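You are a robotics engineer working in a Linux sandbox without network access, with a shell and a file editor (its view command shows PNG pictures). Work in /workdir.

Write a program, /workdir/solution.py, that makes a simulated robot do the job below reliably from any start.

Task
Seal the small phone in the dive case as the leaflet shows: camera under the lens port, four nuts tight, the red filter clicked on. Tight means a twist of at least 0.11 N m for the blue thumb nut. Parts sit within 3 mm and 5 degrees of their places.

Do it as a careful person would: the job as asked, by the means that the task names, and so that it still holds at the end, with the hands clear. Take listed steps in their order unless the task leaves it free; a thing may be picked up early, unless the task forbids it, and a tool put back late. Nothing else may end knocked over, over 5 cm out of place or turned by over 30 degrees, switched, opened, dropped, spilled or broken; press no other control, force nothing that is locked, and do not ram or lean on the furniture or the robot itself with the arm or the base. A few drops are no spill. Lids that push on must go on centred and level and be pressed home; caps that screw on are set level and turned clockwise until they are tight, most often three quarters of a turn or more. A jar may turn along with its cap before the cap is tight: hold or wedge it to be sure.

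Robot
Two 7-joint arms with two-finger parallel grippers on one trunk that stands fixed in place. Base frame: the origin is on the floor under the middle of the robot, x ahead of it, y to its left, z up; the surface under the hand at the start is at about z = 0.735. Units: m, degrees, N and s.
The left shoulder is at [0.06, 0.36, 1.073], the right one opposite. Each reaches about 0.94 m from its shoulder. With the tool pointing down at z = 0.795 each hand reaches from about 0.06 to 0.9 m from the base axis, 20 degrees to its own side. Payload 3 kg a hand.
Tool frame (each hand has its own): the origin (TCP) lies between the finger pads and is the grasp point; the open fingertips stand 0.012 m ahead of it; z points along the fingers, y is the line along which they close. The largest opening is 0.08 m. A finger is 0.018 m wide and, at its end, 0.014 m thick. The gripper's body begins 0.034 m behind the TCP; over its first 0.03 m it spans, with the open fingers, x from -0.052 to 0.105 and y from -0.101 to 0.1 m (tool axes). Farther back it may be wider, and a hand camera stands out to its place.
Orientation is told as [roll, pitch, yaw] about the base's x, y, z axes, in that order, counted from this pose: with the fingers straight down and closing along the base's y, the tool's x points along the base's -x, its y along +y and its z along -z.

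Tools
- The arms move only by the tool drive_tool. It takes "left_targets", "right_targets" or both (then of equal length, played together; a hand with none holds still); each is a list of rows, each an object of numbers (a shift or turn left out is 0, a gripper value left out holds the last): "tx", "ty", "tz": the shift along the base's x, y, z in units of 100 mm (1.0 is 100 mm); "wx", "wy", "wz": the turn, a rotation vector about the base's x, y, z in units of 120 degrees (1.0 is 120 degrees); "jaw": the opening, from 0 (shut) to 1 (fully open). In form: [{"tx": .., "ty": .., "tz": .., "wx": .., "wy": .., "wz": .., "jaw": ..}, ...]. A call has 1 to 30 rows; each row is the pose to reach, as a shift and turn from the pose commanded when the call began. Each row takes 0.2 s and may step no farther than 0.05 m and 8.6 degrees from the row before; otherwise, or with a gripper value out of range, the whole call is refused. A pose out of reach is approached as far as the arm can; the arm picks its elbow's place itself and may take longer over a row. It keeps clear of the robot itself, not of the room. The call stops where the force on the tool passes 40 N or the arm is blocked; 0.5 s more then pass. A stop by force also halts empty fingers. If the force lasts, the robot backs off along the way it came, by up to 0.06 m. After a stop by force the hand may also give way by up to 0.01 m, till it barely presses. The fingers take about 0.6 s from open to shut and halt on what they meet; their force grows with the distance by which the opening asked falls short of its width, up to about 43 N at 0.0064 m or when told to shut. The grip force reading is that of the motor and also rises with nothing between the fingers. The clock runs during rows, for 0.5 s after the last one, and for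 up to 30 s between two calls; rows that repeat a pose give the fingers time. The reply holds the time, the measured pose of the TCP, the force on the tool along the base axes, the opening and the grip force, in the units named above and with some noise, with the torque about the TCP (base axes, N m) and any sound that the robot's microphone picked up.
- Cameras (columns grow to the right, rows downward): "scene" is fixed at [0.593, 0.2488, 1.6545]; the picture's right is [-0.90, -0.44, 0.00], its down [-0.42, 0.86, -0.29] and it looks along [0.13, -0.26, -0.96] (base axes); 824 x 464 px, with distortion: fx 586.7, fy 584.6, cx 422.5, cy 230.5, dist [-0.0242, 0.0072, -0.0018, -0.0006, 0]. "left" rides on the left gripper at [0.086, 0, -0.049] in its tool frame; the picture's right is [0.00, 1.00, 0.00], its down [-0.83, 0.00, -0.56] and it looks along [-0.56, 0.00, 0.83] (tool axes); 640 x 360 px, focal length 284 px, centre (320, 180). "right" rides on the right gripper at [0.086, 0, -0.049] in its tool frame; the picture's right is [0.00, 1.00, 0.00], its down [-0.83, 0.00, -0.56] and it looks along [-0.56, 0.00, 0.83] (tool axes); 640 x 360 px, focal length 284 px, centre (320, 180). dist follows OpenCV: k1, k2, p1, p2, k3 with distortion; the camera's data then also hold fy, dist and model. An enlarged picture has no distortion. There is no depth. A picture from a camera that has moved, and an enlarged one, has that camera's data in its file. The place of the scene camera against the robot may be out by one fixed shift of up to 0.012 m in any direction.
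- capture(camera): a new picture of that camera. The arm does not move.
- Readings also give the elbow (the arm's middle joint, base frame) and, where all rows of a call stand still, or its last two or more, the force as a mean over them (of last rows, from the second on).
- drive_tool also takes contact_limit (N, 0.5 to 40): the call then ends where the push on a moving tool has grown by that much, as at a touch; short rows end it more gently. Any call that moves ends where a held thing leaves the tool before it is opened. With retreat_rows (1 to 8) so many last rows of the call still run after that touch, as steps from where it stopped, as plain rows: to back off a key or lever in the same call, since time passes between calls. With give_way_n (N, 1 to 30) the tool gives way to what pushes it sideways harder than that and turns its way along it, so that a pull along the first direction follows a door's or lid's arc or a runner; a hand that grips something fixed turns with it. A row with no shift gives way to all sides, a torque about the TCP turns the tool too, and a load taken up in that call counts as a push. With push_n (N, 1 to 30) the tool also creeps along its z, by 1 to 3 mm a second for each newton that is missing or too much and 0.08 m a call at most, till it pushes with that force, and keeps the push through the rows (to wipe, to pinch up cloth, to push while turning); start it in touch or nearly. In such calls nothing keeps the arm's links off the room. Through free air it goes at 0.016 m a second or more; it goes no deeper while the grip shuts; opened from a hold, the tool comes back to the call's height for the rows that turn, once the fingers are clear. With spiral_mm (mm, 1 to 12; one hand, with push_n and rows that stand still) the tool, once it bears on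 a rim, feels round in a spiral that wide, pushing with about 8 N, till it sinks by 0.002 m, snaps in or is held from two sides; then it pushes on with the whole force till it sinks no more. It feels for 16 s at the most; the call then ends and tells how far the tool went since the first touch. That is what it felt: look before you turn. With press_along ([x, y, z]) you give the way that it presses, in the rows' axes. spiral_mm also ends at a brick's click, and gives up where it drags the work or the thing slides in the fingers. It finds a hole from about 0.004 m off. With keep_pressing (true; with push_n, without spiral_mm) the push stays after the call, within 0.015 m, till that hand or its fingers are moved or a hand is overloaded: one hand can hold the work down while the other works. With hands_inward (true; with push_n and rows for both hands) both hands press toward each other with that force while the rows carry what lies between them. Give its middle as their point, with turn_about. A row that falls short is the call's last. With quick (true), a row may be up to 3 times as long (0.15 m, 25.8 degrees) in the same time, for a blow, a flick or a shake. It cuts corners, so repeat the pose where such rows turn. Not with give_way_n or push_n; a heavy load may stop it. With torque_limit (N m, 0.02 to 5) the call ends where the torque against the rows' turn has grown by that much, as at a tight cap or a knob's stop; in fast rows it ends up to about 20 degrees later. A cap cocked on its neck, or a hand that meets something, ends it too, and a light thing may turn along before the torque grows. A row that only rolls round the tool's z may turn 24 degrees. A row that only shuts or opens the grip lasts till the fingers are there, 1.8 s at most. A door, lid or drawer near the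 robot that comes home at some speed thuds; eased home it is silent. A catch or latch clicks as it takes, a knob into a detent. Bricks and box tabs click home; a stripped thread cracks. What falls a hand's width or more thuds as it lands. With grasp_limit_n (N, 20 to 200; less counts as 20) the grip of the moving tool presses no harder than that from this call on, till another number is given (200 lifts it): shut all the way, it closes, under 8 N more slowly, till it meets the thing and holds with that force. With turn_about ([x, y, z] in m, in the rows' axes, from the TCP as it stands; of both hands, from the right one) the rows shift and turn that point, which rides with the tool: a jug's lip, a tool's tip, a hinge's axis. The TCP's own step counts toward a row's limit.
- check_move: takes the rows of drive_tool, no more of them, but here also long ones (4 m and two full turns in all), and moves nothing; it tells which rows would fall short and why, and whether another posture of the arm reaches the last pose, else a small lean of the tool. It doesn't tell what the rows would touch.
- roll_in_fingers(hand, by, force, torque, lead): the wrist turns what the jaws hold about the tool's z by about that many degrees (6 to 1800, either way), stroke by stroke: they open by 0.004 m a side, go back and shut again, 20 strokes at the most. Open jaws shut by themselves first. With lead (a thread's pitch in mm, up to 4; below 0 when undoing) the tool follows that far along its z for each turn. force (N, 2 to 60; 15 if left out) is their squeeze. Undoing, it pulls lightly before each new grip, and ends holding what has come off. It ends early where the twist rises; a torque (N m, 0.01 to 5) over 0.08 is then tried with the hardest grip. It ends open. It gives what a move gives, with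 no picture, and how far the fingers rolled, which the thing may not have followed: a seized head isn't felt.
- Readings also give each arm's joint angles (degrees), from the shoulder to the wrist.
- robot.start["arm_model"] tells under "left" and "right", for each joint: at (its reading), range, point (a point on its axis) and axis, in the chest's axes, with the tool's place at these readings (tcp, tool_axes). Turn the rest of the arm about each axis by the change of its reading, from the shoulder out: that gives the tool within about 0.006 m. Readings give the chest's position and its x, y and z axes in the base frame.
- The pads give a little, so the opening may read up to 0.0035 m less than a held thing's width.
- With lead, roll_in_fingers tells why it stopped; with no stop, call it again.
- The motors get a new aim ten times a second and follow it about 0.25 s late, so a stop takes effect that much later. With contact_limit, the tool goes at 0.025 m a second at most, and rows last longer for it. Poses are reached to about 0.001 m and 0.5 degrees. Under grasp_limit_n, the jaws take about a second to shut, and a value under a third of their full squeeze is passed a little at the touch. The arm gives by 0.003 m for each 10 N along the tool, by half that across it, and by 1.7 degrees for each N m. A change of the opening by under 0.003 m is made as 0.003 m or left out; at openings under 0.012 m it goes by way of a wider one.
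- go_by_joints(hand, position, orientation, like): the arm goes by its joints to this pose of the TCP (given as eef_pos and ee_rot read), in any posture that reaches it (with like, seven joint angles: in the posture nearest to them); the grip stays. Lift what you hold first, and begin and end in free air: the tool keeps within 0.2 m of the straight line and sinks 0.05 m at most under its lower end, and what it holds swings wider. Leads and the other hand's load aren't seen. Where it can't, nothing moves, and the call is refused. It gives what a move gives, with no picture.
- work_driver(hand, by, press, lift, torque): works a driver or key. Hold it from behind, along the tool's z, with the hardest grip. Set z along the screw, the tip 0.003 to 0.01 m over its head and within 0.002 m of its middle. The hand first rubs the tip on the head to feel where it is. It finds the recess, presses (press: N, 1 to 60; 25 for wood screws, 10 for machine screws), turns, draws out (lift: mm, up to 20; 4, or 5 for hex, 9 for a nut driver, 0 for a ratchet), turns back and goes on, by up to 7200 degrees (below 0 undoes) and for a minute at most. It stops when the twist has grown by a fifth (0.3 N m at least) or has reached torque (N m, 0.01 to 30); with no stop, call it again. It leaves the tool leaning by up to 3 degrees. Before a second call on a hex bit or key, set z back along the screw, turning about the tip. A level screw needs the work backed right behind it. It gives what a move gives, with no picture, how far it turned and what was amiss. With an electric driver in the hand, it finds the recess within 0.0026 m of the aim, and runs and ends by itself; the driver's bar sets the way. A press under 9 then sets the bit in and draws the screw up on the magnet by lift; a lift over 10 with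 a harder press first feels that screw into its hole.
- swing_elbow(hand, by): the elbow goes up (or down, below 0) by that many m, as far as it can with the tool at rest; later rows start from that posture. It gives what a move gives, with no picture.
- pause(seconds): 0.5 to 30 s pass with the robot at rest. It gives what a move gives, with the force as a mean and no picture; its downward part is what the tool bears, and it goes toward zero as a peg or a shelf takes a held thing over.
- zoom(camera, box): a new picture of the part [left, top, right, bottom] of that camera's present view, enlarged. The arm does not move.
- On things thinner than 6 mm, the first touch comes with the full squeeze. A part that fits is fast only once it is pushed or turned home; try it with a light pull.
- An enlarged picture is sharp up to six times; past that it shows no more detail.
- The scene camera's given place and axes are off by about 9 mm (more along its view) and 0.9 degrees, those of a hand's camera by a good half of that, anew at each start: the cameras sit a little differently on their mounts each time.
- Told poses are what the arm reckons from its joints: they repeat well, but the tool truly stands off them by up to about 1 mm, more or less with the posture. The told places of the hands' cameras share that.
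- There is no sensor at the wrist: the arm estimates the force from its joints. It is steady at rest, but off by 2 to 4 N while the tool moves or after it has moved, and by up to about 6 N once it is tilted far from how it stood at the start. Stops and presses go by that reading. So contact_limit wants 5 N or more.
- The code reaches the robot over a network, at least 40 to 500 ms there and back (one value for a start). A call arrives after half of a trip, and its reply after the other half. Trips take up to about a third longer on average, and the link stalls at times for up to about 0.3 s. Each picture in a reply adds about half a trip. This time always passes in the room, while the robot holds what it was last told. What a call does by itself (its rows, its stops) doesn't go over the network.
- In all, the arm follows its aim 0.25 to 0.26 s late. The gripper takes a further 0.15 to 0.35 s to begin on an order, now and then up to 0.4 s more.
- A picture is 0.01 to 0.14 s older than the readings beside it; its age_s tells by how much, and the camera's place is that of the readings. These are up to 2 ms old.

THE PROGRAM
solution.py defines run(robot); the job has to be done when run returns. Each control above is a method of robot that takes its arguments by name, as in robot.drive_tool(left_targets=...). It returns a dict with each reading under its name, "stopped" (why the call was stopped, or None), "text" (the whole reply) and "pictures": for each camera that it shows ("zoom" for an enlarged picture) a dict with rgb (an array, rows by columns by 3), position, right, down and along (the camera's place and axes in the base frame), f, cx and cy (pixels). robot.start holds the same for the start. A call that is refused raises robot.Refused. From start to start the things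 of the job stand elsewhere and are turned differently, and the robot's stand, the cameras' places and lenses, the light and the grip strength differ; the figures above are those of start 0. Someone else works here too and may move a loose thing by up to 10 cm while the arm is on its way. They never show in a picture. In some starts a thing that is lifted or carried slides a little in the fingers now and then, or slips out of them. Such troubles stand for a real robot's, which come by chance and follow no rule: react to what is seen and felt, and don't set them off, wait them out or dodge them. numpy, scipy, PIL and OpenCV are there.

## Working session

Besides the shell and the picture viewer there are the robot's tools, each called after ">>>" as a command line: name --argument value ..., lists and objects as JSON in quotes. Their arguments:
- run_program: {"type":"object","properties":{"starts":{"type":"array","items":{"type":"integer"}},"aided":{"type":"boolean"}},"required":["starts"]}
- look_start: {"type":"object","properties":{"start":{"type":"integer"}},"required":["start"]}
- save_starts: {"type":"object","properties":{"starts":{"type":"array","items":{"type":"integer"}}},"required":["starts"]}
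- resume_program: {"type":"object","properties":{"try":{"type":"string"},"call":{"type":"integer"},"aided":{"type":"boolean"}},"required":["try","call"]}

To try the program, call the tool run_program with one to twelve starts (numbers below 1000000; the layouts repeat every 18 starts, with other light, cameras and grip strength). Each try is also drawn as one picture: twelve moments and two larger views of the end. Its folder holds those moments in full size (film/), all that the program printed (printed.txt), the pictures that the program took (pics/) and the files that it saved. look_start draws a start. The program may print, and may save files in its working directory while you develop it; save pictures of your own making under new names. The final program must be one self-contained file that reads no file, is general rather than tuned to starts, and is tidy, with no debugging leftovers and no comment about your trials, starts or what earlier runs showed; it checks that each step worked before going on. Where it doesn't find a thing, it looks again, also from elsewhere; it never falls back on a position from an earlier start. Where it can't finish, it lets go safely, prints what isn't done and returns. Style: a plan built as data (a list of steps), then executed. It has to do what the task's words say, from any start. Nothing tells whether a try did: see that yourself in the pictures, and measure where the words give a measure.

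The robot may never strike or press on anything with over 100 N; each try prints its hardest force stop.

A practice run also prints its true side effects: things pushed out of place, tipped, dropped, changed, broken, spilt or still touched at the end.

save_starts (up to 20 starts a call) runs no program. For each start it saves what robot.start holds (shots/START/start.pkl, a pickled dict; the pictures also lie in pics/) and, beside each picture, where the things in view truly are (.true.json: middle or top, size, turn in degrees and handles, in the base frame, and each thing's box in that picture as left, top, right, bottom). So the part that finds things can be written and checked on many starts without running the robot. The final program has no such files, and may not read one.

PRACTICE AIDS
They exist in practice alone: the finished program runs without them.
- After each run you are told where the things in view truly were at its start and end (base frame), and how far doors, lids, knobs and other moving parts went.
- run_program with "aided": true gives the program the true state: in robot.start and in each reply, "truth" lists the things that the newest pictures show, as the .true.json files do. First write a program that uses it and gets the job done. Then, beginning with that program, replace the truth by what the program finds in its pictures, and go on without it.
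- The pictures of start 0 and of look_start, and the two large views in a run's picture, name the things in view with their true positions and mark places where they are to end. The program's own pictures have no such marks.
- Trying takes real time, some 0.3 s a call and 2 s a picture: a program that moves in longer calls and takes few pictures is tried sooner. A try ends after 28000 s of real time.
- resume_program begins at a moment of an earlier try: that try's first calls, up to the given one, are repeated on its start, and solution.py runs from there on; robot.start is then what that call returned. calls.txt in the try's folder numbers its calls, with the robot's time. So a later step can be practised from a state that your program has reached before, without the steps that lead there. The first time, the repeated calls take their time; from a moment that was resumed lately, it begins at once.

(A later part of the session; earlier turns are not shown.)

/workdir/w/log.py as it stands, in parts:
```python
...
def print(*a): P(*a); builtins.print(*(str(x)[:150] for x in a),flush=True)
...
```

>>> run_program --starts '[85,86,88,89,90,92,93,94,95,96,97,98]'

```text
start 85: the program ran to its end; ended at 1810 s after 872 calls; force stops 0; side effects: none; picture: runs/064_start85/film.png
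truly, at the start (base frame, m): dive housing middle [0.635, -0.137, 0.756], turned -108.0 degrees; small teal phone middle [0.703, 0.029, 0.745], turned -104.0 degrees; clear housing lid middle [0.665, -0.364, 0.75], turned 1.0 degrees; blue thumb nut middle [0.607, 0.144, 0.746], turned -74.0 degrees; blue thumb nut middle [0.55, 0.11, 0.746], turned -93.0 degrees; blue thumb nut middle [0.566, 0.055, 0.746], turned 44.0 degrees; blue thumb nut middle [0.796, 0.049, 0.746], turned 108.0 degrees; red lens filter middle [0.592, -0.024, 0.747], turned -141.0 degrees; dive case board middle [0.681, -0.113, 0.738], turned -90.0 degrees
truly, at the end (base frame, m): dive housing middle [0.443, 0.013, 0.75], turned 173.0 degrees; small teal phone middle [0.442, 0.006, 0.743], turned 173.0 degrees; clear housing lid middle [0.442, 0.005, 0.76], turned 172.0 degrees; blue thumb nut middle [0.489, 0.073, 0.761], turned -122.0 degrees; blue thumb nut middle [0.413, 0.083, 0.761], turned -74.0 degrees; blue thumb nut middle [0.47, -0.072, 0.761], turned -124.0 degrees; blue thumb nut middle [0.395, -0.062, 0.761], turned -37.0 degrees; red lens filter middle [0.436, -0.039, 0.764], turned -105.0 degrees; dive case board middle [0.681, -0.113, 0.738], turned -90.0 degrees; short pink lead middle [0.568, 0.689, 0.737]
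Setback at 'set the filter on the port': the filter is not seen where it should be
Done: the phone is sealed in, four nuts are tight and the filter is clicked on.

start 86: the program ran to its end; ended at 2132 s after 960 calls; force stops 0; side effects: none; picture: runs/064_start86/film.png
truly, at the start (base frame, m): dive housing middle [0.51, 0.02, 0.756], turned -151.0 degrees; small teal phone middle [0.688, 0.132, 0.745], turned -93.0 degrees; clear housing lid middle [0.665, -0.263, 0.75], turned -147.0 degrees; blue thumb nut middle [0.656, -0.021, 0.746], turned -53.0 degrees; blue thumb nut middle [0.665, 0.227, 0.746], turned -171.0 degrees; blue thumb nut middle [0.702, 0.212, 0.746], turned -116.0 degrees; blue thumb nut middle [0.77, 0.209, 0.745], turned -48.0 degrees; red lens filter middle [0.617, 0.248, 0.747], turned 63.0 degrees; dive case board middle [0.637, -0.014, 0.738], turned -88.0 degrees
truly, at the end (base frame, m): dive housing middle [0.399, 0.012, 0.75], turned 172.0 degrees; small teal phone middle [0.398, 0.005, 0.743], turned 172.0 degrees; clear housing lid middle [0.398, 0.004, 0.76], turned 172.0 degrees; blue thumb nut middle [0.425, -0.073, 0.761], turned -118.0 degrees; blue thumb nut middle [0.371, 0.082, 0.761], turned 128.0 degrees; blue thumb nut middle [0.446, 0.071, 0.761], turned 43.0 degrees; blue thumb nut middle [0.35, -0.062, 0.761], turned -87.0 degrees; red lens filter middle [0.392, -0.039, 0.764], turned 92.0 degrees
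Setback at 'set nut 3 on its stud': the nut slipped out of the fingers
Setback at 'set the filter on the port': the left arm stopped: stopped (left hand): the held thing left the tool; the commanded pose is now the measured one
Done: the phone is sealed in, four nuts are tight and the filter is clicked on.

start 88: the program ran to its end; ended at 1880 s after 936 calls; force stops 0; side effects: none; picture: runs/064_start88/film.png
truly, at the start (base frame, m): dive housing middle [0.695, -0.076, 0.756], turned 119.0 degrees; small teal phone middle [0.79, 0.116, 0.745], turned -165.0 degrees; clear housing lid middle [0.792, -0.244, 0.75], turned -91.0 degrees; blue thumb nut middle [0.648, 0.148, 0.746], turned 148.0 degrees; blue thumb nut middle [0.596, 0.224, 0.74], turned 53.0 degrees; blue thumb nut middle [0.651, 0.101, 0.746], turned 161.0 degrees; blue thumb nut middle [0.885, 0.129, 0.746], turned 76.0 degrees; red lens filter middle [0.658, 0.058, 0.747], turned -91.0 degrees; dive case board middle [0.75, -0.074, 0.738], turned -91.0 degrees
truly, at the end (base frame, m): dive housing middle [0.454, -0.001, 0.75], turned 175.0 degrees; small teal phone middle [0.454, -0.009, 0.743], turned 175.0 degrees; clear housing lid middle [0.454, -0.009, 0.76], turned 175.0 degrees; blue thumb nut middle [0.485, -0.085, 0.761], turned 57.0 degrees; blue thumb nut middle [0.422, 0.068, 0.761], turned -78.0 degrees; blue thumb nut middle [0.498, 0.061, 0.761], turned 8.0 degrees; blue thumb nut middle [0.409, -0.078, 0.761], turned -77.0 degrees; red lens filter middle [0.451, -0.053, 0.764], turned -44.0 degrees
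Setback at 'set nut 1 on its stud': the nut is not seen where it should be
Setback at 'set nut 2 on its stud': the nut slipped out of the fingers
Done: the phone is sealed in, four nuts are tight and the filter is clicked on.

start 89: the program ran to its end; ended at 2082 s after 865 calls; force stops 0; side effects: none; picture: runs/064_start89/film.png
truly, at the start (base frame, m): dive housing middle [0.52, 0.012, 0.756], turned 86.0 degrees; small teal phone middle [0.694, -0.018, 0.745], turned 9.0 degrees; clear housing lid middle [0.618, -0.22, 0.75], turned 17.0 degrees; blue thumb nut middle [0.617, 0.221, 0.746], turned 28.0 degrees; blue thumb nut middle [0.512, 0.216, 0.746], turned -88.0 degrees; blue thumb nut middle [0.775, 0.269, 0.744], turned -48.0 degrees; blue thumb nut middle [0.768, 0.184, 0.746], turned -118.0 degrees; red lens filter middle [0.699, 0.182, 0.747], turned 130.0 degrees; dive case board middle [0.64, 0.005, 0.738], turned -90.0 degrees
truly, at the end (base frame, m): dive housing middle [0.404, 0.007, 0.75], turned 175.0 degrees; small teal phone middle [0.402, -0.001, 0.743], turned 175.0 degrees; clear housing lid middle [0.403, -0.001, 0.76], turned 175.0 degrees; blue thumb nut middle [0.372, 0.076, 0.761], turned -28.0 degrees; blue thumb nut middle [0.434, -0.077, 0.761], turned 40.0 degrees; blue thumb nut middle [0.358, -0.07, 0.761], turned 39.0 degrees; blue thumb nut middle [0.448, 0.069, 0.761], turned 96.0 degrees; red lens filter middle [0.399, -0.045, 0.764], turned 49.0 degrees
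Done: the phone is sealed in, four nuts are tight and the filter is clicked on.

start 90: the program ran to its end; ended at 2099 s after 886 calls; force stops 0; side effects: none; picture: runs/064_start90/film.png
truly, at the start (base frame, m): dive housing middle [0.741, 0.0, 0.756], turned -93.0 degrees; small teal phone middle [0.696, 0.119, 0.745], turned 85.0 degrees; clear housing lid middle [0.71, -0.15, 0.75], turned -92.0 degrees; blue thumb nut middle [0.664, 0.269, 0.745], turned 28.0 degrees; blue thumb nut middle [0.691, 0.229, 0.746], turned 174.0 degrees; blue thumb nut middle [0.611, 0.237, 0.746], turned -15.0 degrees; blue thumb nut middle [0.862, 0.109, 0.746], turned 175.0 degrees; red lens filter middle [0.617, -0.009, 0.747], turned -2.0 degrees; dive case board middle [0.734, 0.0, 0.738], turned -93.0 degrees
truly, at the end (base frame, m): dive housing middle [0.46, 0.017, 0.75], turned 174.0 degrees; small teal phone middle [0.459, 0.009, 0.743], turned 174.0 degrees; clear housing lid middle [0.46, 0.01, 0.76], turned 174.0 degrees; blue thumb nut middle [0.505, 0.078, 0.761], turned 5.0 degrees; blue thumb nut middle [0.429, 0.086, 0.761], turned 110.0 degrees; blue thumb nut middle [0.49, -0.067, 0.761], turned 139.0 degrees; blue thumb nut middle [0.415, -0.059, 0.761], turned 0.0 degrees; red lens filter middle [0.456, -0.034, 0.764], turned -60.0 degrees
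Setback at 'set nut 2 on its stud': the nut is not seen where it should be
Done: the phone is sealed in, four nuts are tight and the filter is clicked on.

start 92: the program ran to its end; ended at 1991 s after 911 calls; force stops 0; side effects: none; picture: runs/064_start92/film.png
truly, at the start (base frame, m): dive housing middle [0.638, 0.125, 0.756], turned -93.0 degrees; small teal phone middle [0.678, 0.31, 0.745], turned 148.0 degrees; clear housing lid middle [0.574, -0.109, 0.75], turned 43.0 degrees; blue thumb nut middle [0.587, 0.203, 0.746], turned -178.0 degrees; blue thumb nut middle [0.584, 0.322, 0.746], turned 0.0 degrees; blue thumb nut middle [0.496, 0.307, 0.743], turned -63.0 degrees; blue thumb nut middle [0.771, 0.265, 0.746], turned 95.0 degrees; red lens filter middle [0.498, 0.237, 0.747], turned 172.0 degrees; dive case board middle [0.631, 0.125, 0.738], turned -93.0 degrees
truly, at the end (base frame, m): dive housing middle [0.368, -0.004, 0.75], turned 175.0 degrees; small teal phone middle [0.368, -0.012, 0.743], turned 175.0 degrees; clear housing lid middle [0.368, -0.011, 0.76], turned 175.0 degrees; blue thumb nut middle [0.399, -0.087, 0.761], turned 19.0 degrees; blue thumb nut middle [0.411, 0.058, 0.761], turned -100.0 degrees; blue thumb nut middle [0.335, 0.064, 0.761], turned -160.0 degrees; blue thumb nut middle [0.323, -0.081, 0.761], turned 8.0 degrees; red lens filter middle [0.364, -0.055, 0.764], turned 82.0 degrees; dive case board middle [0.631, 0.125, 0.738], turned -93.0 degrees
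Setback at 'set nut 3 on its stud': the nut is not seen where it should be
Setback at 'tighten nuts 3 and 4': the right arm stopped: out of reach
Done: the phone is sealed in, four nuts are tight and the filter is clicked on.

start 93: the program ran to its end; ended at 1708 s after 798 calls; force stops 0; side effects: none; picture: runs/064_start93/film.png
truly, at the start (base frame, m): dive housing middle [0.647, -0.095, 0.756], turned -90.0 degrees; small teal phone middle [0.606, 0.024, 0.745], turned -64.0 degrees; clear housing lid middle [0.685, -0.292, 0.75], turned 144.0 degrees; blue thumb nut middle [0.579, 0.148, 0.746], turned 17.0 degrees; blue thumb nut middle [0.571, 0.104, 0.746], turned -84.0 degrees; blue thumb nut middle [0.635, 0.16, 0.746], turned 147.0 degrees; blue thumb nut middle [0.774, 0.015, 0.746], turned 173.0 degrees; red lens filter middle [0.737, 0.14, 0.747], turned 40.0 degrees; dive case board middle [0.64, -0.095, 0.738], turned -90.0 degrees
truly, at the end (base frame, m): dive housing middle [0.403, -0.004, 0.75], turned 174.0 degrees; small teal phone middle [0.402, -0.012, 0.743], turned 174.0 degrees; clear housing lid middle [0.403, -0.012, 0.76], turned 174.0 degrees; blue thumb nut middle [0.371, 0.065, 0.761], turned -66.0 degrees; blue thumb nut middle [0.432, -0.088, 0.761], turned -173.0 degrees; blue thumb nut middle [0.447, 0.058, 0.761], turned 18.0 degrees; blue thumb nut middle [0.357, -0.08, 0.761], turned 148.0 degrees; red lens filter middle [0.398, -0.055, 0.764], turned -21.0 degrees; dive case board middle [0.64, -0.095, 0.738], turned -90.0 degrees; narrow pink plug middle [0.602, 0.669, 0.739], turned -90.0 degrees
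Done: the phone is sealed in, four nuts are tight and the filter is clicked on.

start 94: the program ran to its end; ended at 2099 s after 795 calls; force stops 0; side effects: none; picture: runs/064_start94/film.png
truly, at the start (base frame, m): dive housing middle [0.629, -0.085, 0.756], turned 100.0 degrees; small teal phone middle [0.696, 0.066, 0.745], turned -91.0 degrees; clear housing lid middle [0.638, -0.301, 0.75], turned -91.0 degrees; blue thumb nut middle [0.556, 0.183, 0.746], turned 50.0 degrees; blue thumb nut middle [0.645, 0.012, 0.746], turned 34.0 degrees; blue thumb nut middle [0.693, 0.165, 0.746], turned 15.0 degrees; blue thumb nut middle [0.803, 0.124, 0.746], turned 158.0 degrees; red lens filter middle [0.55, 0.06, 0.747], turned 28.0 degrees; dive case board middle [0.679, -0.063, 0.738], turned -91.0 degrees; dive case leaflet middle [0.975, 0.058, 0.868], turned -78.0 degrees
truly, at the end (base frame, m): dive housing middle [0.422, 0.006, 0.75], turned 172.0 degrees; small teal phone middle [0.421, -0.001, 0.743], turned 172.0 degrees; clear housing lid middle [0.421, -0.002, 0.76], turned 172.0 degrees; blue thumb nut middle [0.394, 0.076, 0.761], turned 100.0 degrees; blue thumb nut middle [0.447, -0.079, 0.761], turned -109.0 degrees; blue thumb nut middle [0.469, 0.065, 0.761], turned -131.0 degrees; blue thumb nut middle [0.372, -0.068, 0.761], turned 116.0 degrees; red lens filter middle [0.414, -0.045, 0.764], turned 82.0 degrees
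Done: the phone is sealed in, four nuts are tight and the filter is clicked on.

start 95: the program ran to its end; ended at 1972 s after 800 calls; force stops 0; side effects: none; picture: runs/064_start95/film.png
truly, at the start (base frame, m): dive housing middle [0.791, -0.051, 0.756], turned -13.0 degrees; small teal phone middle [0.776, 0.137, 0.745], turned 98.0 degrees; clear housing lid middle [0.671, -0.236, 0.75], turned -115.0 degrees; blue thumb nut middle [0.774, 0.262, 0.744], turned 123.0 degrees; blue thumb nut middle [0.609, 0.028, 0.746], turned -48.0 degrees; blue thumb nut middle [0.596, -0.027, 0.746], turned -156.0 degrees; blue thumb nut middle [0.84, 0.215, 0.746], turned -145.0 degrees; red lens filter middle [0.616, 0.161, 0.747], turned 59.0 degrees; dive case board middle [0.723, -0.005, 0.738], turned -92.0 degrees
truly, at the end (base frame, m): dive housing middle [0.444, 0.011, 0.75], turned 175.0 degrees; small teal phone middle [0.444, 0.004, 0.743], turned 175.0 degrees; clear housing lid middle [0.443, 0.004, 0.76], turned 175.0 degrees; blue thumb nut middle [0.488, 0.072, 0.761], turned 46.0 degrees; blue thumb nut middle [0.412, 0.08, 0.761], turned 9.0 degrees; blue thumb nut middle [0.475, -0.073, 0.761], turned -123.0 degrees; blue thumb nut middle [0.399, -0.066, 0.761], turned -178.0 degrees; red lens filter middle [0.439, -0.04, 0.764], turned 99.0 degrees
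Done: the phone is sealed in, four nuts are tight and the filter is clicked on.

start 96: the program ran to its end; ended at 2031 s after 891 calls; force stops 0; side effects: none; picture: runs/064_start96/film.png
truly, at the start (base frame, m): dive housing middle [0.556, -0.005, 0.756], turned 110.0 degrees; small teal phone middle [0.634, 0.119, 0.745], turned -89.0 degrees; clear housing lid middle [0.615, -0.204, 0.75], turned -21.0 degrees; blue thumb nut middle [0.736, 0.239, 0.746], turned -90.0 degrees; blue thumb nut middle [0.528, 0.158, 0.746], turned -94.0 degrees; blue thumb nut middle [0.575, 0.182, 0.746], turned -145.0 degrees; blue thumb nut middle [0.784, 0.077, 0.74], turned -25.0 degrees; red lens filter middle [0.626, 0.257, 0.746], turned 126.0 degrees; dive case board middle [0.622, -0.012, 0.738], turned -89.0 degrees
truly, at the end (base frame, m): dive housing middle [0.387, 0.015, 0.75], turned 175.0 degrees; small teal phone middle [0.387, 0.007, 0.743], turned 175.0 degrees; clear housing lid middle [0.387, 0.008, 0.76], turned 174.0 degrees; blue thumb nut middle [0.431, 0.077, 0.761], turned 98.0 degrees; blue thumb nut middle [0.417, -0.069, 0.761], turned -159.0 degrees; blue thumb nut middle [0.355, 0.084, 0.761], turned -118.0 degrees; blue thumb nut middle [0.342, -0.061, 0.761], turned -80.0 degrees; red lens filter middle [0.383, -0.036, 0.764], turned 133.0 degrees
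Setback at 'set the filter on the port': the left arm stopped: stopped in row 5 (left hand): the held thing left the tool; the commanded pose is now the measured one
Done: the phone is sealed in, four nuts are tight and the filter is clicked on.

start 97: the program ran to its end; ended at 1927 s after 853 calls; force stops 0; side effects: none; picture: runs/064_start97/film.png
truly, at the start (base frame, m): dive housing middle [0.65, -0.011, 0.756], turned -93.0 degrees; small teal phone middle [0.681, 0.141, 0.745], turned 91.0 degrees; clear housing lid middle [0.686, -0.207, 0.75], turned 147.0 degrees; blue thumb nut middle [0.533, 0.072, 0.746], turned 127.0 degrees; blue thumb nut middle [0.512, 0.031, 0.746], turned 70.0 degrees; blue thumb nut middle [0.526, 0.232, 0.746], turned 157.0 degrees; blue thumb nut middle [0.784, 0.01, 0.744], turned -109.0 degrees; red lens filter middle [0.524, 0.163, 0.747], turned 35.0 degrees; dive case board middle [0.642, -0.01, 0.738], turned -93.0 degrees
truly, at the end (base frame, m): dive housing middle [0.413, 0.009, 0.75], turned 175.0 degrees; small teal phone middle [0.412, 0.002, 0.743], turned 176.0 degrees; clear housing lid middle [0.413, 0.002, 0.76], turned 175.0 degrees; blue thumb nut middle [0.381, 0.078, 0.761], turned -167.0 degrees; blue thumb nut middle [0.444, -0.074, 0.761], turned -5.0 degrees; blue thumb nut middle [0.457, 0.071, 0.761], turned 95.0 degrees; blue thumb nut middle [0.368, -0.068, 0.761], turned 158.0 degrees; red lens filter middle [0.409, -0.042, 0.764], turned 67.0 degrees
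Done: the phone is sealed in, four nuts are tight and the filter is clicked on.

start 98: the program ran to its end; ended at 1809 s after 876 calls; force stops 0; side effects: none; picture: runs/064_start98/film.png
truly, at the start (base frame, m): dive housing middle [0.715, -0.022, 0.756], turned -84.0 degrees; small teal phone middle [0.682, 0.187, 0.745], turned 10.0 degrees; clear housing lid middle [0.663, -0.228, 0.75], turned -166.0 degrees; blue thumb nut middle [0.555, -0.038, 0.746], turned 35.0 degrees; blue thumb nut middle [0.707, 0.075, 0.746], turned 161.0 degrees; blue thumb nut middle [0.573, 0.22, 0.74], turned -124.0 degrees; blue thumb nut middle [0.793, 0.158, 0.74], turned 127.0 degrees; red lens filter middle [0.621, 0.081, 0.747], turned -31.0 degrees; dive case board middle [0.668, -0.067, 0.738], turned -84.0 degrees; dive case leaflet middle [1.001, -0.072, 0.868], turned -95.0 degrees
truly, at the end (base frame, m): dive housing middle [0.428, 0.005, 0.75], turned 174.0 degrees; small teal phone middle [0.428, -0.002, 0.743], turned 174.0 degrees; clear housing lid middle [0.428, -0.002, 0.76], turned 174.0 degrees; blue thumb nut middle [0.458, -0.078, 0.761], turned 74.0 degrees; blue thumb nut middle [0.472, 0.067, 0.761], turned 10.0 degrees; blue thumb nut middle [0.397, 0.074, 0.761], turned -131.0 degrees; blue thumb nut middle [0.382, -0.071, 0.761], turned 55.0 degrees; red lens filter middle [0.423, -0.046, 0.764], turned 14.0 degrees
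Setback at 'put the lid on, port over the camera': the lid is not seen where it should be
Done: the phone is sealed in, four nuts are tight and the filter is clicked on.
```

```bash
cd /workdir && md5sum solution.py w/final_064.py && ls runs | tail -14 && ls runs/064_start86 runs/064_start86/film && for d in runs/064_start*; do echo "== $d"; cat $d/printed.txt; done
```

```text
6ed9bb13e25b51ce1167171982efd164  solution.py
6ed9bb13e25b51ce1167171982efd164  w/final_064.py
063_start87
063_start91
064_start85
064_start86
064_start88
064_start89
064_start90
064_start92
064_start93
064_start94
064_start95
064_start96
064_start97
064_start98
runs/064_start86:
calls.txt
film
film.png
pics
printed.txt
solution.py

runs/064_start86/film:
00_0s.png
01_50s.png
02_101s.png
03_162s.png
04_260s.png
05_423s.png
06_673s.png
07_911s.png
08_1124s.png
09_1384s.png
10_1742s.png
11_2132s.png
== runs/064_start85
Setback at 'set the filter on the port': the filter is not seen where it should be
Done: the phone is sealed in, four nuts are tight and the filter is clicked on.
== runs/064_start86
Setback at 'set nut 3 on its stud': the nut slipped out of the fingers
Setback at 'set the filter on the port': the left arm stopped: stopped (left hand): the held thing left the tool; the commanded pose is now the measured one
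Done: the phone is sealed in, four nuts are tight and the filter is clicked on.
== runs/064_start88
Setback at 'set nut 1 on its stud': the nut is not seen where it should be
Setback at 'set nut 2 on its stud': the nut slipped out of the fingers
Done: the phone is sealed in, four nuts are tight and the filter is clicked on.
== runs/064_start89
Done: the phone is sealed in, four nuts are tight and the filter is clicked on.
== runs/064_start90
Setback at 'set nut 2 on its stud': the nut is not seen where it should be
Done: the phone is sealed in, four nuts are tight and the filter is clicked on.
== runs/064_start92
Setback at 'set nut 3 on its stud': the nut is not seen where it should be
Setback at 'tighten nuts 3 and 4': the right arm stopped: out of reach
Done: the phone is sealed in, four nuts are tight and the filter is clicked on.
== runs/064_start93
Done: the phone is sealed in, four nuts are tight and the filter is clicked on.
== runs/064_start94
Done: the phone is sealed in, four nuts are tight and the filter is clicked on.
== runs/064_start95
Done: the phone is sealed in, four nuts are tight and the filter is clicked on.
== runs/064_start96
Setback at 'set the filter on the port': the left arm stopped: stopped in row 5 (left hand): the held thing left the tool; the commanded pose is now the measured one
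Done: the phone is sealed in, four nuts are tight and the filter is clicked on.
== runs/064_start97
Done: the phone is sealed in, four nuts are tight and the filter is clicked on.
== runs/064_start98
Setback at 'put the lid on, port over the camera': the lid is not seen where it should be
Done: the phone is sealed in, four nuts are tight and the filter is clicked on.
```

View /workdir/runs/064_start86/film.png

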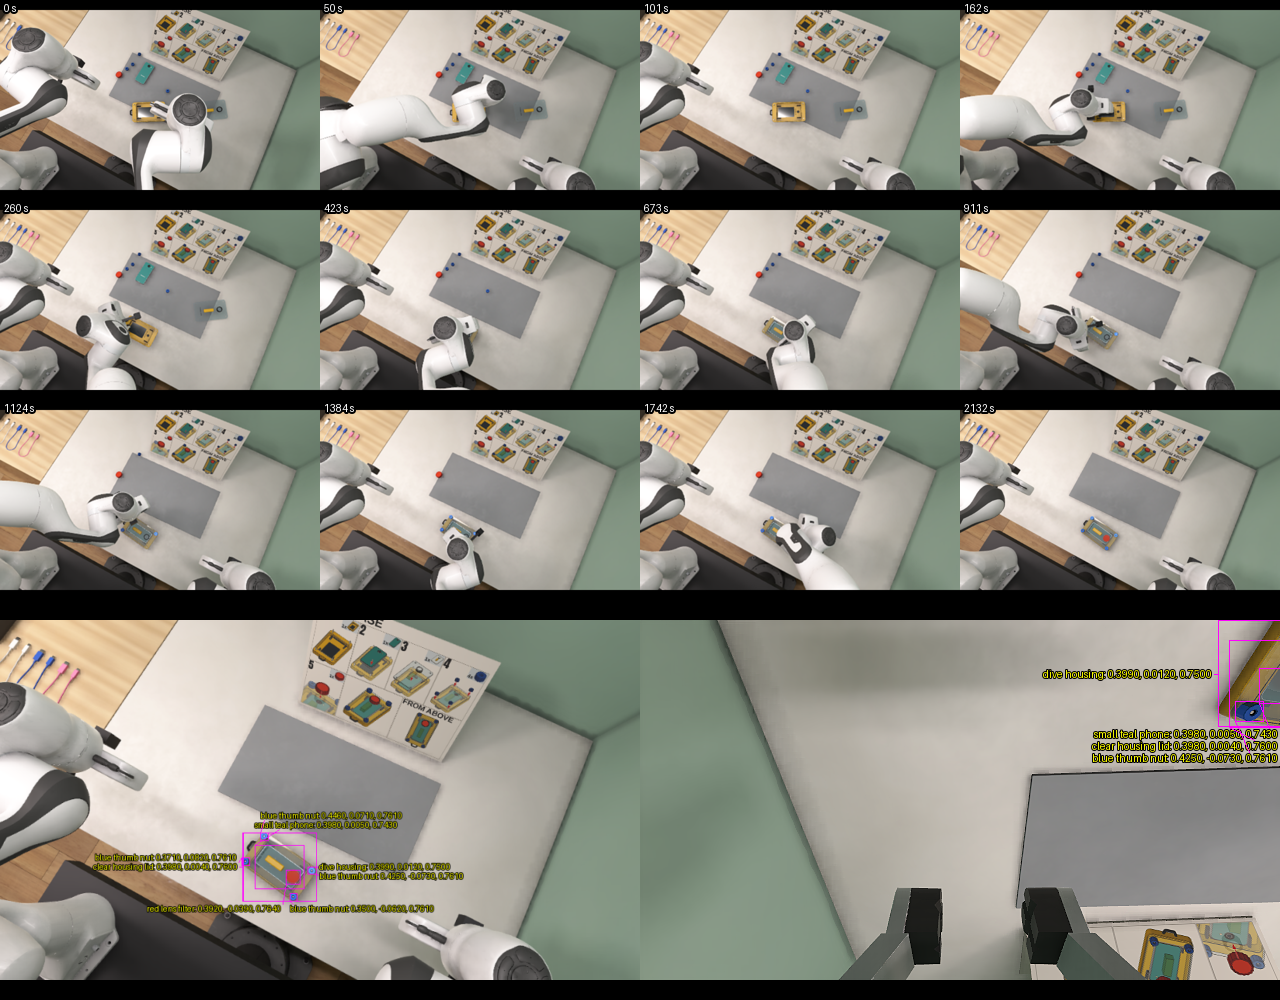

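View /workdir/runs/064_start92/film.png

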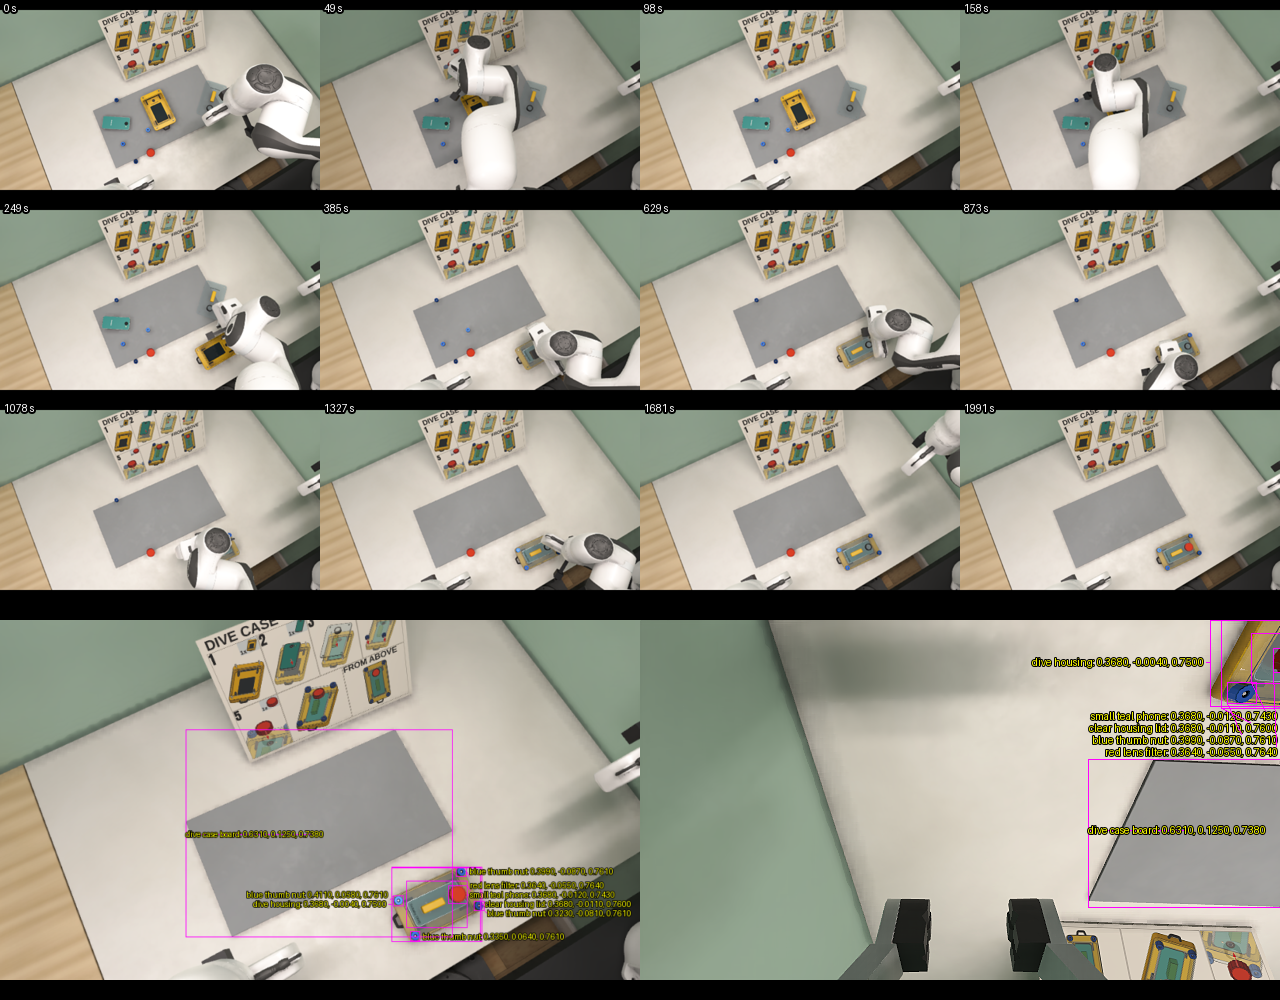

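```bash
cd /workdir && cat > w/chk064.py <<'EOF'
import numpy as np
# start: housing, phone, lid, nuts x4, filter  (x, y, z, turn) as printed at the end
E = {
85: [(.443,.013,.750,173),(.442,.006,.743,173),(.442,.005,.760,172),(.489,.073,.761),(.413,.083,.761),(.470,-.072,.761),(.395,-.062,.761),(.436,-.039,.764)],
86: [(.399,.012,.750,172),(.398,.005,.743,172),(.398,.004,.760,172),(.425,-.073,.761),(.371,.082,.761),(.446,.071,.761),(.350,-.062,.761),(.392,-.039,.764)],
88: [(.454,-.001,.750,175),(.454,-.009,.743,175),(.454,-.009,.760,175),(.485,-.085,.761),(.422,.068,.761),(.498,.061,.761),(.409,-.078,.761),(.451,-.053,.764)],
89: [(.404,.007,.750,175),(.402,-.001,.743,175),(.403,-.001,.760,175),(.372,.076,.761),(.434,-.077,.761),(.358,-.070,.761),(.448,.069,.761),(.399,-.045,.764)],
90: [(.460,.017,.750,174),(.459,.009,.743,174),(.460,.010,.760,174),(.505,.078,.761),(.429,.086,.761),(.490,-.067,.761),(.415,-.059,.761),(.456,-.034,.764)],
92: [(.368,-.004,.750,175),(.368,-.012,.743,175),(.368,-.011,.760,175),(.399,-.087,.761),(.411,.058,.761),(.335,.064,.761),(.323,-.081,.761),(.364,-.055,.764)],
93: [(.403,-.004,.750,174),(.402,-.012,.743,174),(.403,-.012,.760,174),(.371,.065,.761),(.432,-.088,.761),(.447,.058,.761),(.357,-.080,.761),(.398,-.055,.764)],
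94: [(.422,.006,.750,172),(.421,-.001,.743,172),(.421,-.002,.760,172),(.394,.076,.761),(.447,-.079,.761),(.469,.065,.761),(.372,-.068,.761),(.414,-.045,.764)],
95: [(.444,.011,.750,175),(.444,.004,.743,175),(.443,.004,.760,175),(.488,.072,.761),(.412,.080,.761),(.475,-.073,.761),(.399,-.066,.761),(.439,-.040,.764)],
96: [(.387,.015,.750,175),(.387,.007,.743,175),(.387,.008,.760,174),(.431,.077,.761),(.417,-.069,.761),(.355,.084,.761),(.342,-.061,.761),(.383,-.036,.764)],
97: [(.413,.009,.750,175),(.412,.002,.743,176),(.413,.002,.760,175),(.381,.078,.761),(.444,-.074,.761),(.457,.071,.761),(.368,-.068,.761),(.409,-.042,.764)],
98: [(.428,.005,.750,174),(.428,-.002,.743,174),(.428,-.002,.760,174),(.458,-.078,.761),(.472,.067,.761),(.397,.074,.761),(.382,-.071,.761),(.423,-.046,.764)],
}
for s,(h,p,l,*n,f) in E.items():
    c=np.mean([q[:2] for q in n],0)*1000
    a=np.radians(h[3]+90); R=np.array([[np.cos(a),-np.sin(a)],[np.sin(a),np.cos(a)]])
    loc=lambda q:(np.array(q[:2])*1000-c)@R
    nut=max(np.linalg.norm(abs(loc(q))-[73,38]) for q in n)
    print(s,'phone %.1f mm %d deg | lid %.1f mm %d deg | worst nut %.1f | filter %.1f'%(np.linalg.norm(loc(p)),p[3]-h[3],np.linalg.norm(loc(l)),l[3]-h[3],nut,np.linalg.norm(loc(f)-[44.1,0])))
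EOF
python w/chk064.py; echo; head -3 runs/064_start92/calls.txt | cut -c1-260; grep -n "roll_in" runs/064_start92/calls.txt | tail -8 | cut -c1-300; tail -25 runs/064_start92/calls.txt | cut -c1-200
```

```text
85 phone 0.6 mm 0 deg | lid 0.6 mm -1 deg | worst nut 0.7 | filter 0.8
86 phone 0.5 mm 0 deg | lid 0.5 mm 0 deg | worst nut 0.5 | filter 0.2
88 phone 0.7 mm 0 deg | lid 0.7 mm 0 deg | worst nut 0.5 | filter 1.5
89 phone 1.1 mm 0 deg | lid 0.5 mm 0 deg | worst nut 0.8 | filter 0.6
90 phone 0.9 mm 0 deg | lid 0.6 mm 0 deg | worst nut 0.7 | filter 0.9
92 phone 1.1 mm 0 deg | lid 1.1 mm 0 deg | worst nut 0.7 | filter 0.9
93 phone 0.8 mm 0 deg | lid 1.5 mm 0 deg | worst nut 0.7 | filter 0.9
94 phone 0.7 mm 0 deg | lid 0.7 mm 0 deg | worst nut 1.0 | filter 0.4
95 phone 0.9 mm 0 deg | lid 0.9 mm 0 deg | worst nut 0.7 | filter 0.9
96 phone 1.1 mm 0 deg | lid 0.8 mm -1 deg | worst nut 1.0 | filter 0.6
97 phone 0.6 mm 1 deg | lid 0.6 mm 0 deg | worst nut 0.4 | filter 0.4
98 phone 0.8 mm 0 deg | lid 0.8 mm 0 deg | worst nut 0.8 | filter 0.4

1 2.5 s go_by_joints
2 4.5 s drive_tool
3 6.3 s go_by_joints
719:719 1596.5 s roll_in_fingers
725:725 1617.8 s roll_in_fingers
806:806 1768.3 s roll_in_fingers
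813:813 1791.1 s roll_in_fingers
819:819 1812.9 s roll_in_fingers
824:824 1833.4 s roll_in_fingers
830:830 1856.3 s roll_in_fingers
836:836 1877.8 s roll_in_fingers
887 1957.4 s drive_tool
888 1959.5 s go_by_joints
889 1960.8 s pause
890 1961.0 s zoom
891 1963.2 s drive_tool
892 1965.2 s drive_tool
893 1967.3 s drive_tool
894 1969.5 s drive_tool
895 1971.4 s drive_tool
896 1971.7 s check_move
897 1972.8 s drive_tool
898 1975.3 s go_by_joints
899 1976.6 s pause
900 1976.8 s zoom
901 1978.2 s pause
902 1978.4 s zoom
903 1978.7 s check_move
904 1982.3 s go_by_joints
905 1983.6 s pause
906 1983.8 s zoom
907 1985.1 s pause
908 1985.4 s zoom
909 1987.3 s drive_tool
910 1988.3 s go_by_joints
911 1990.5 s go_by_joints
```

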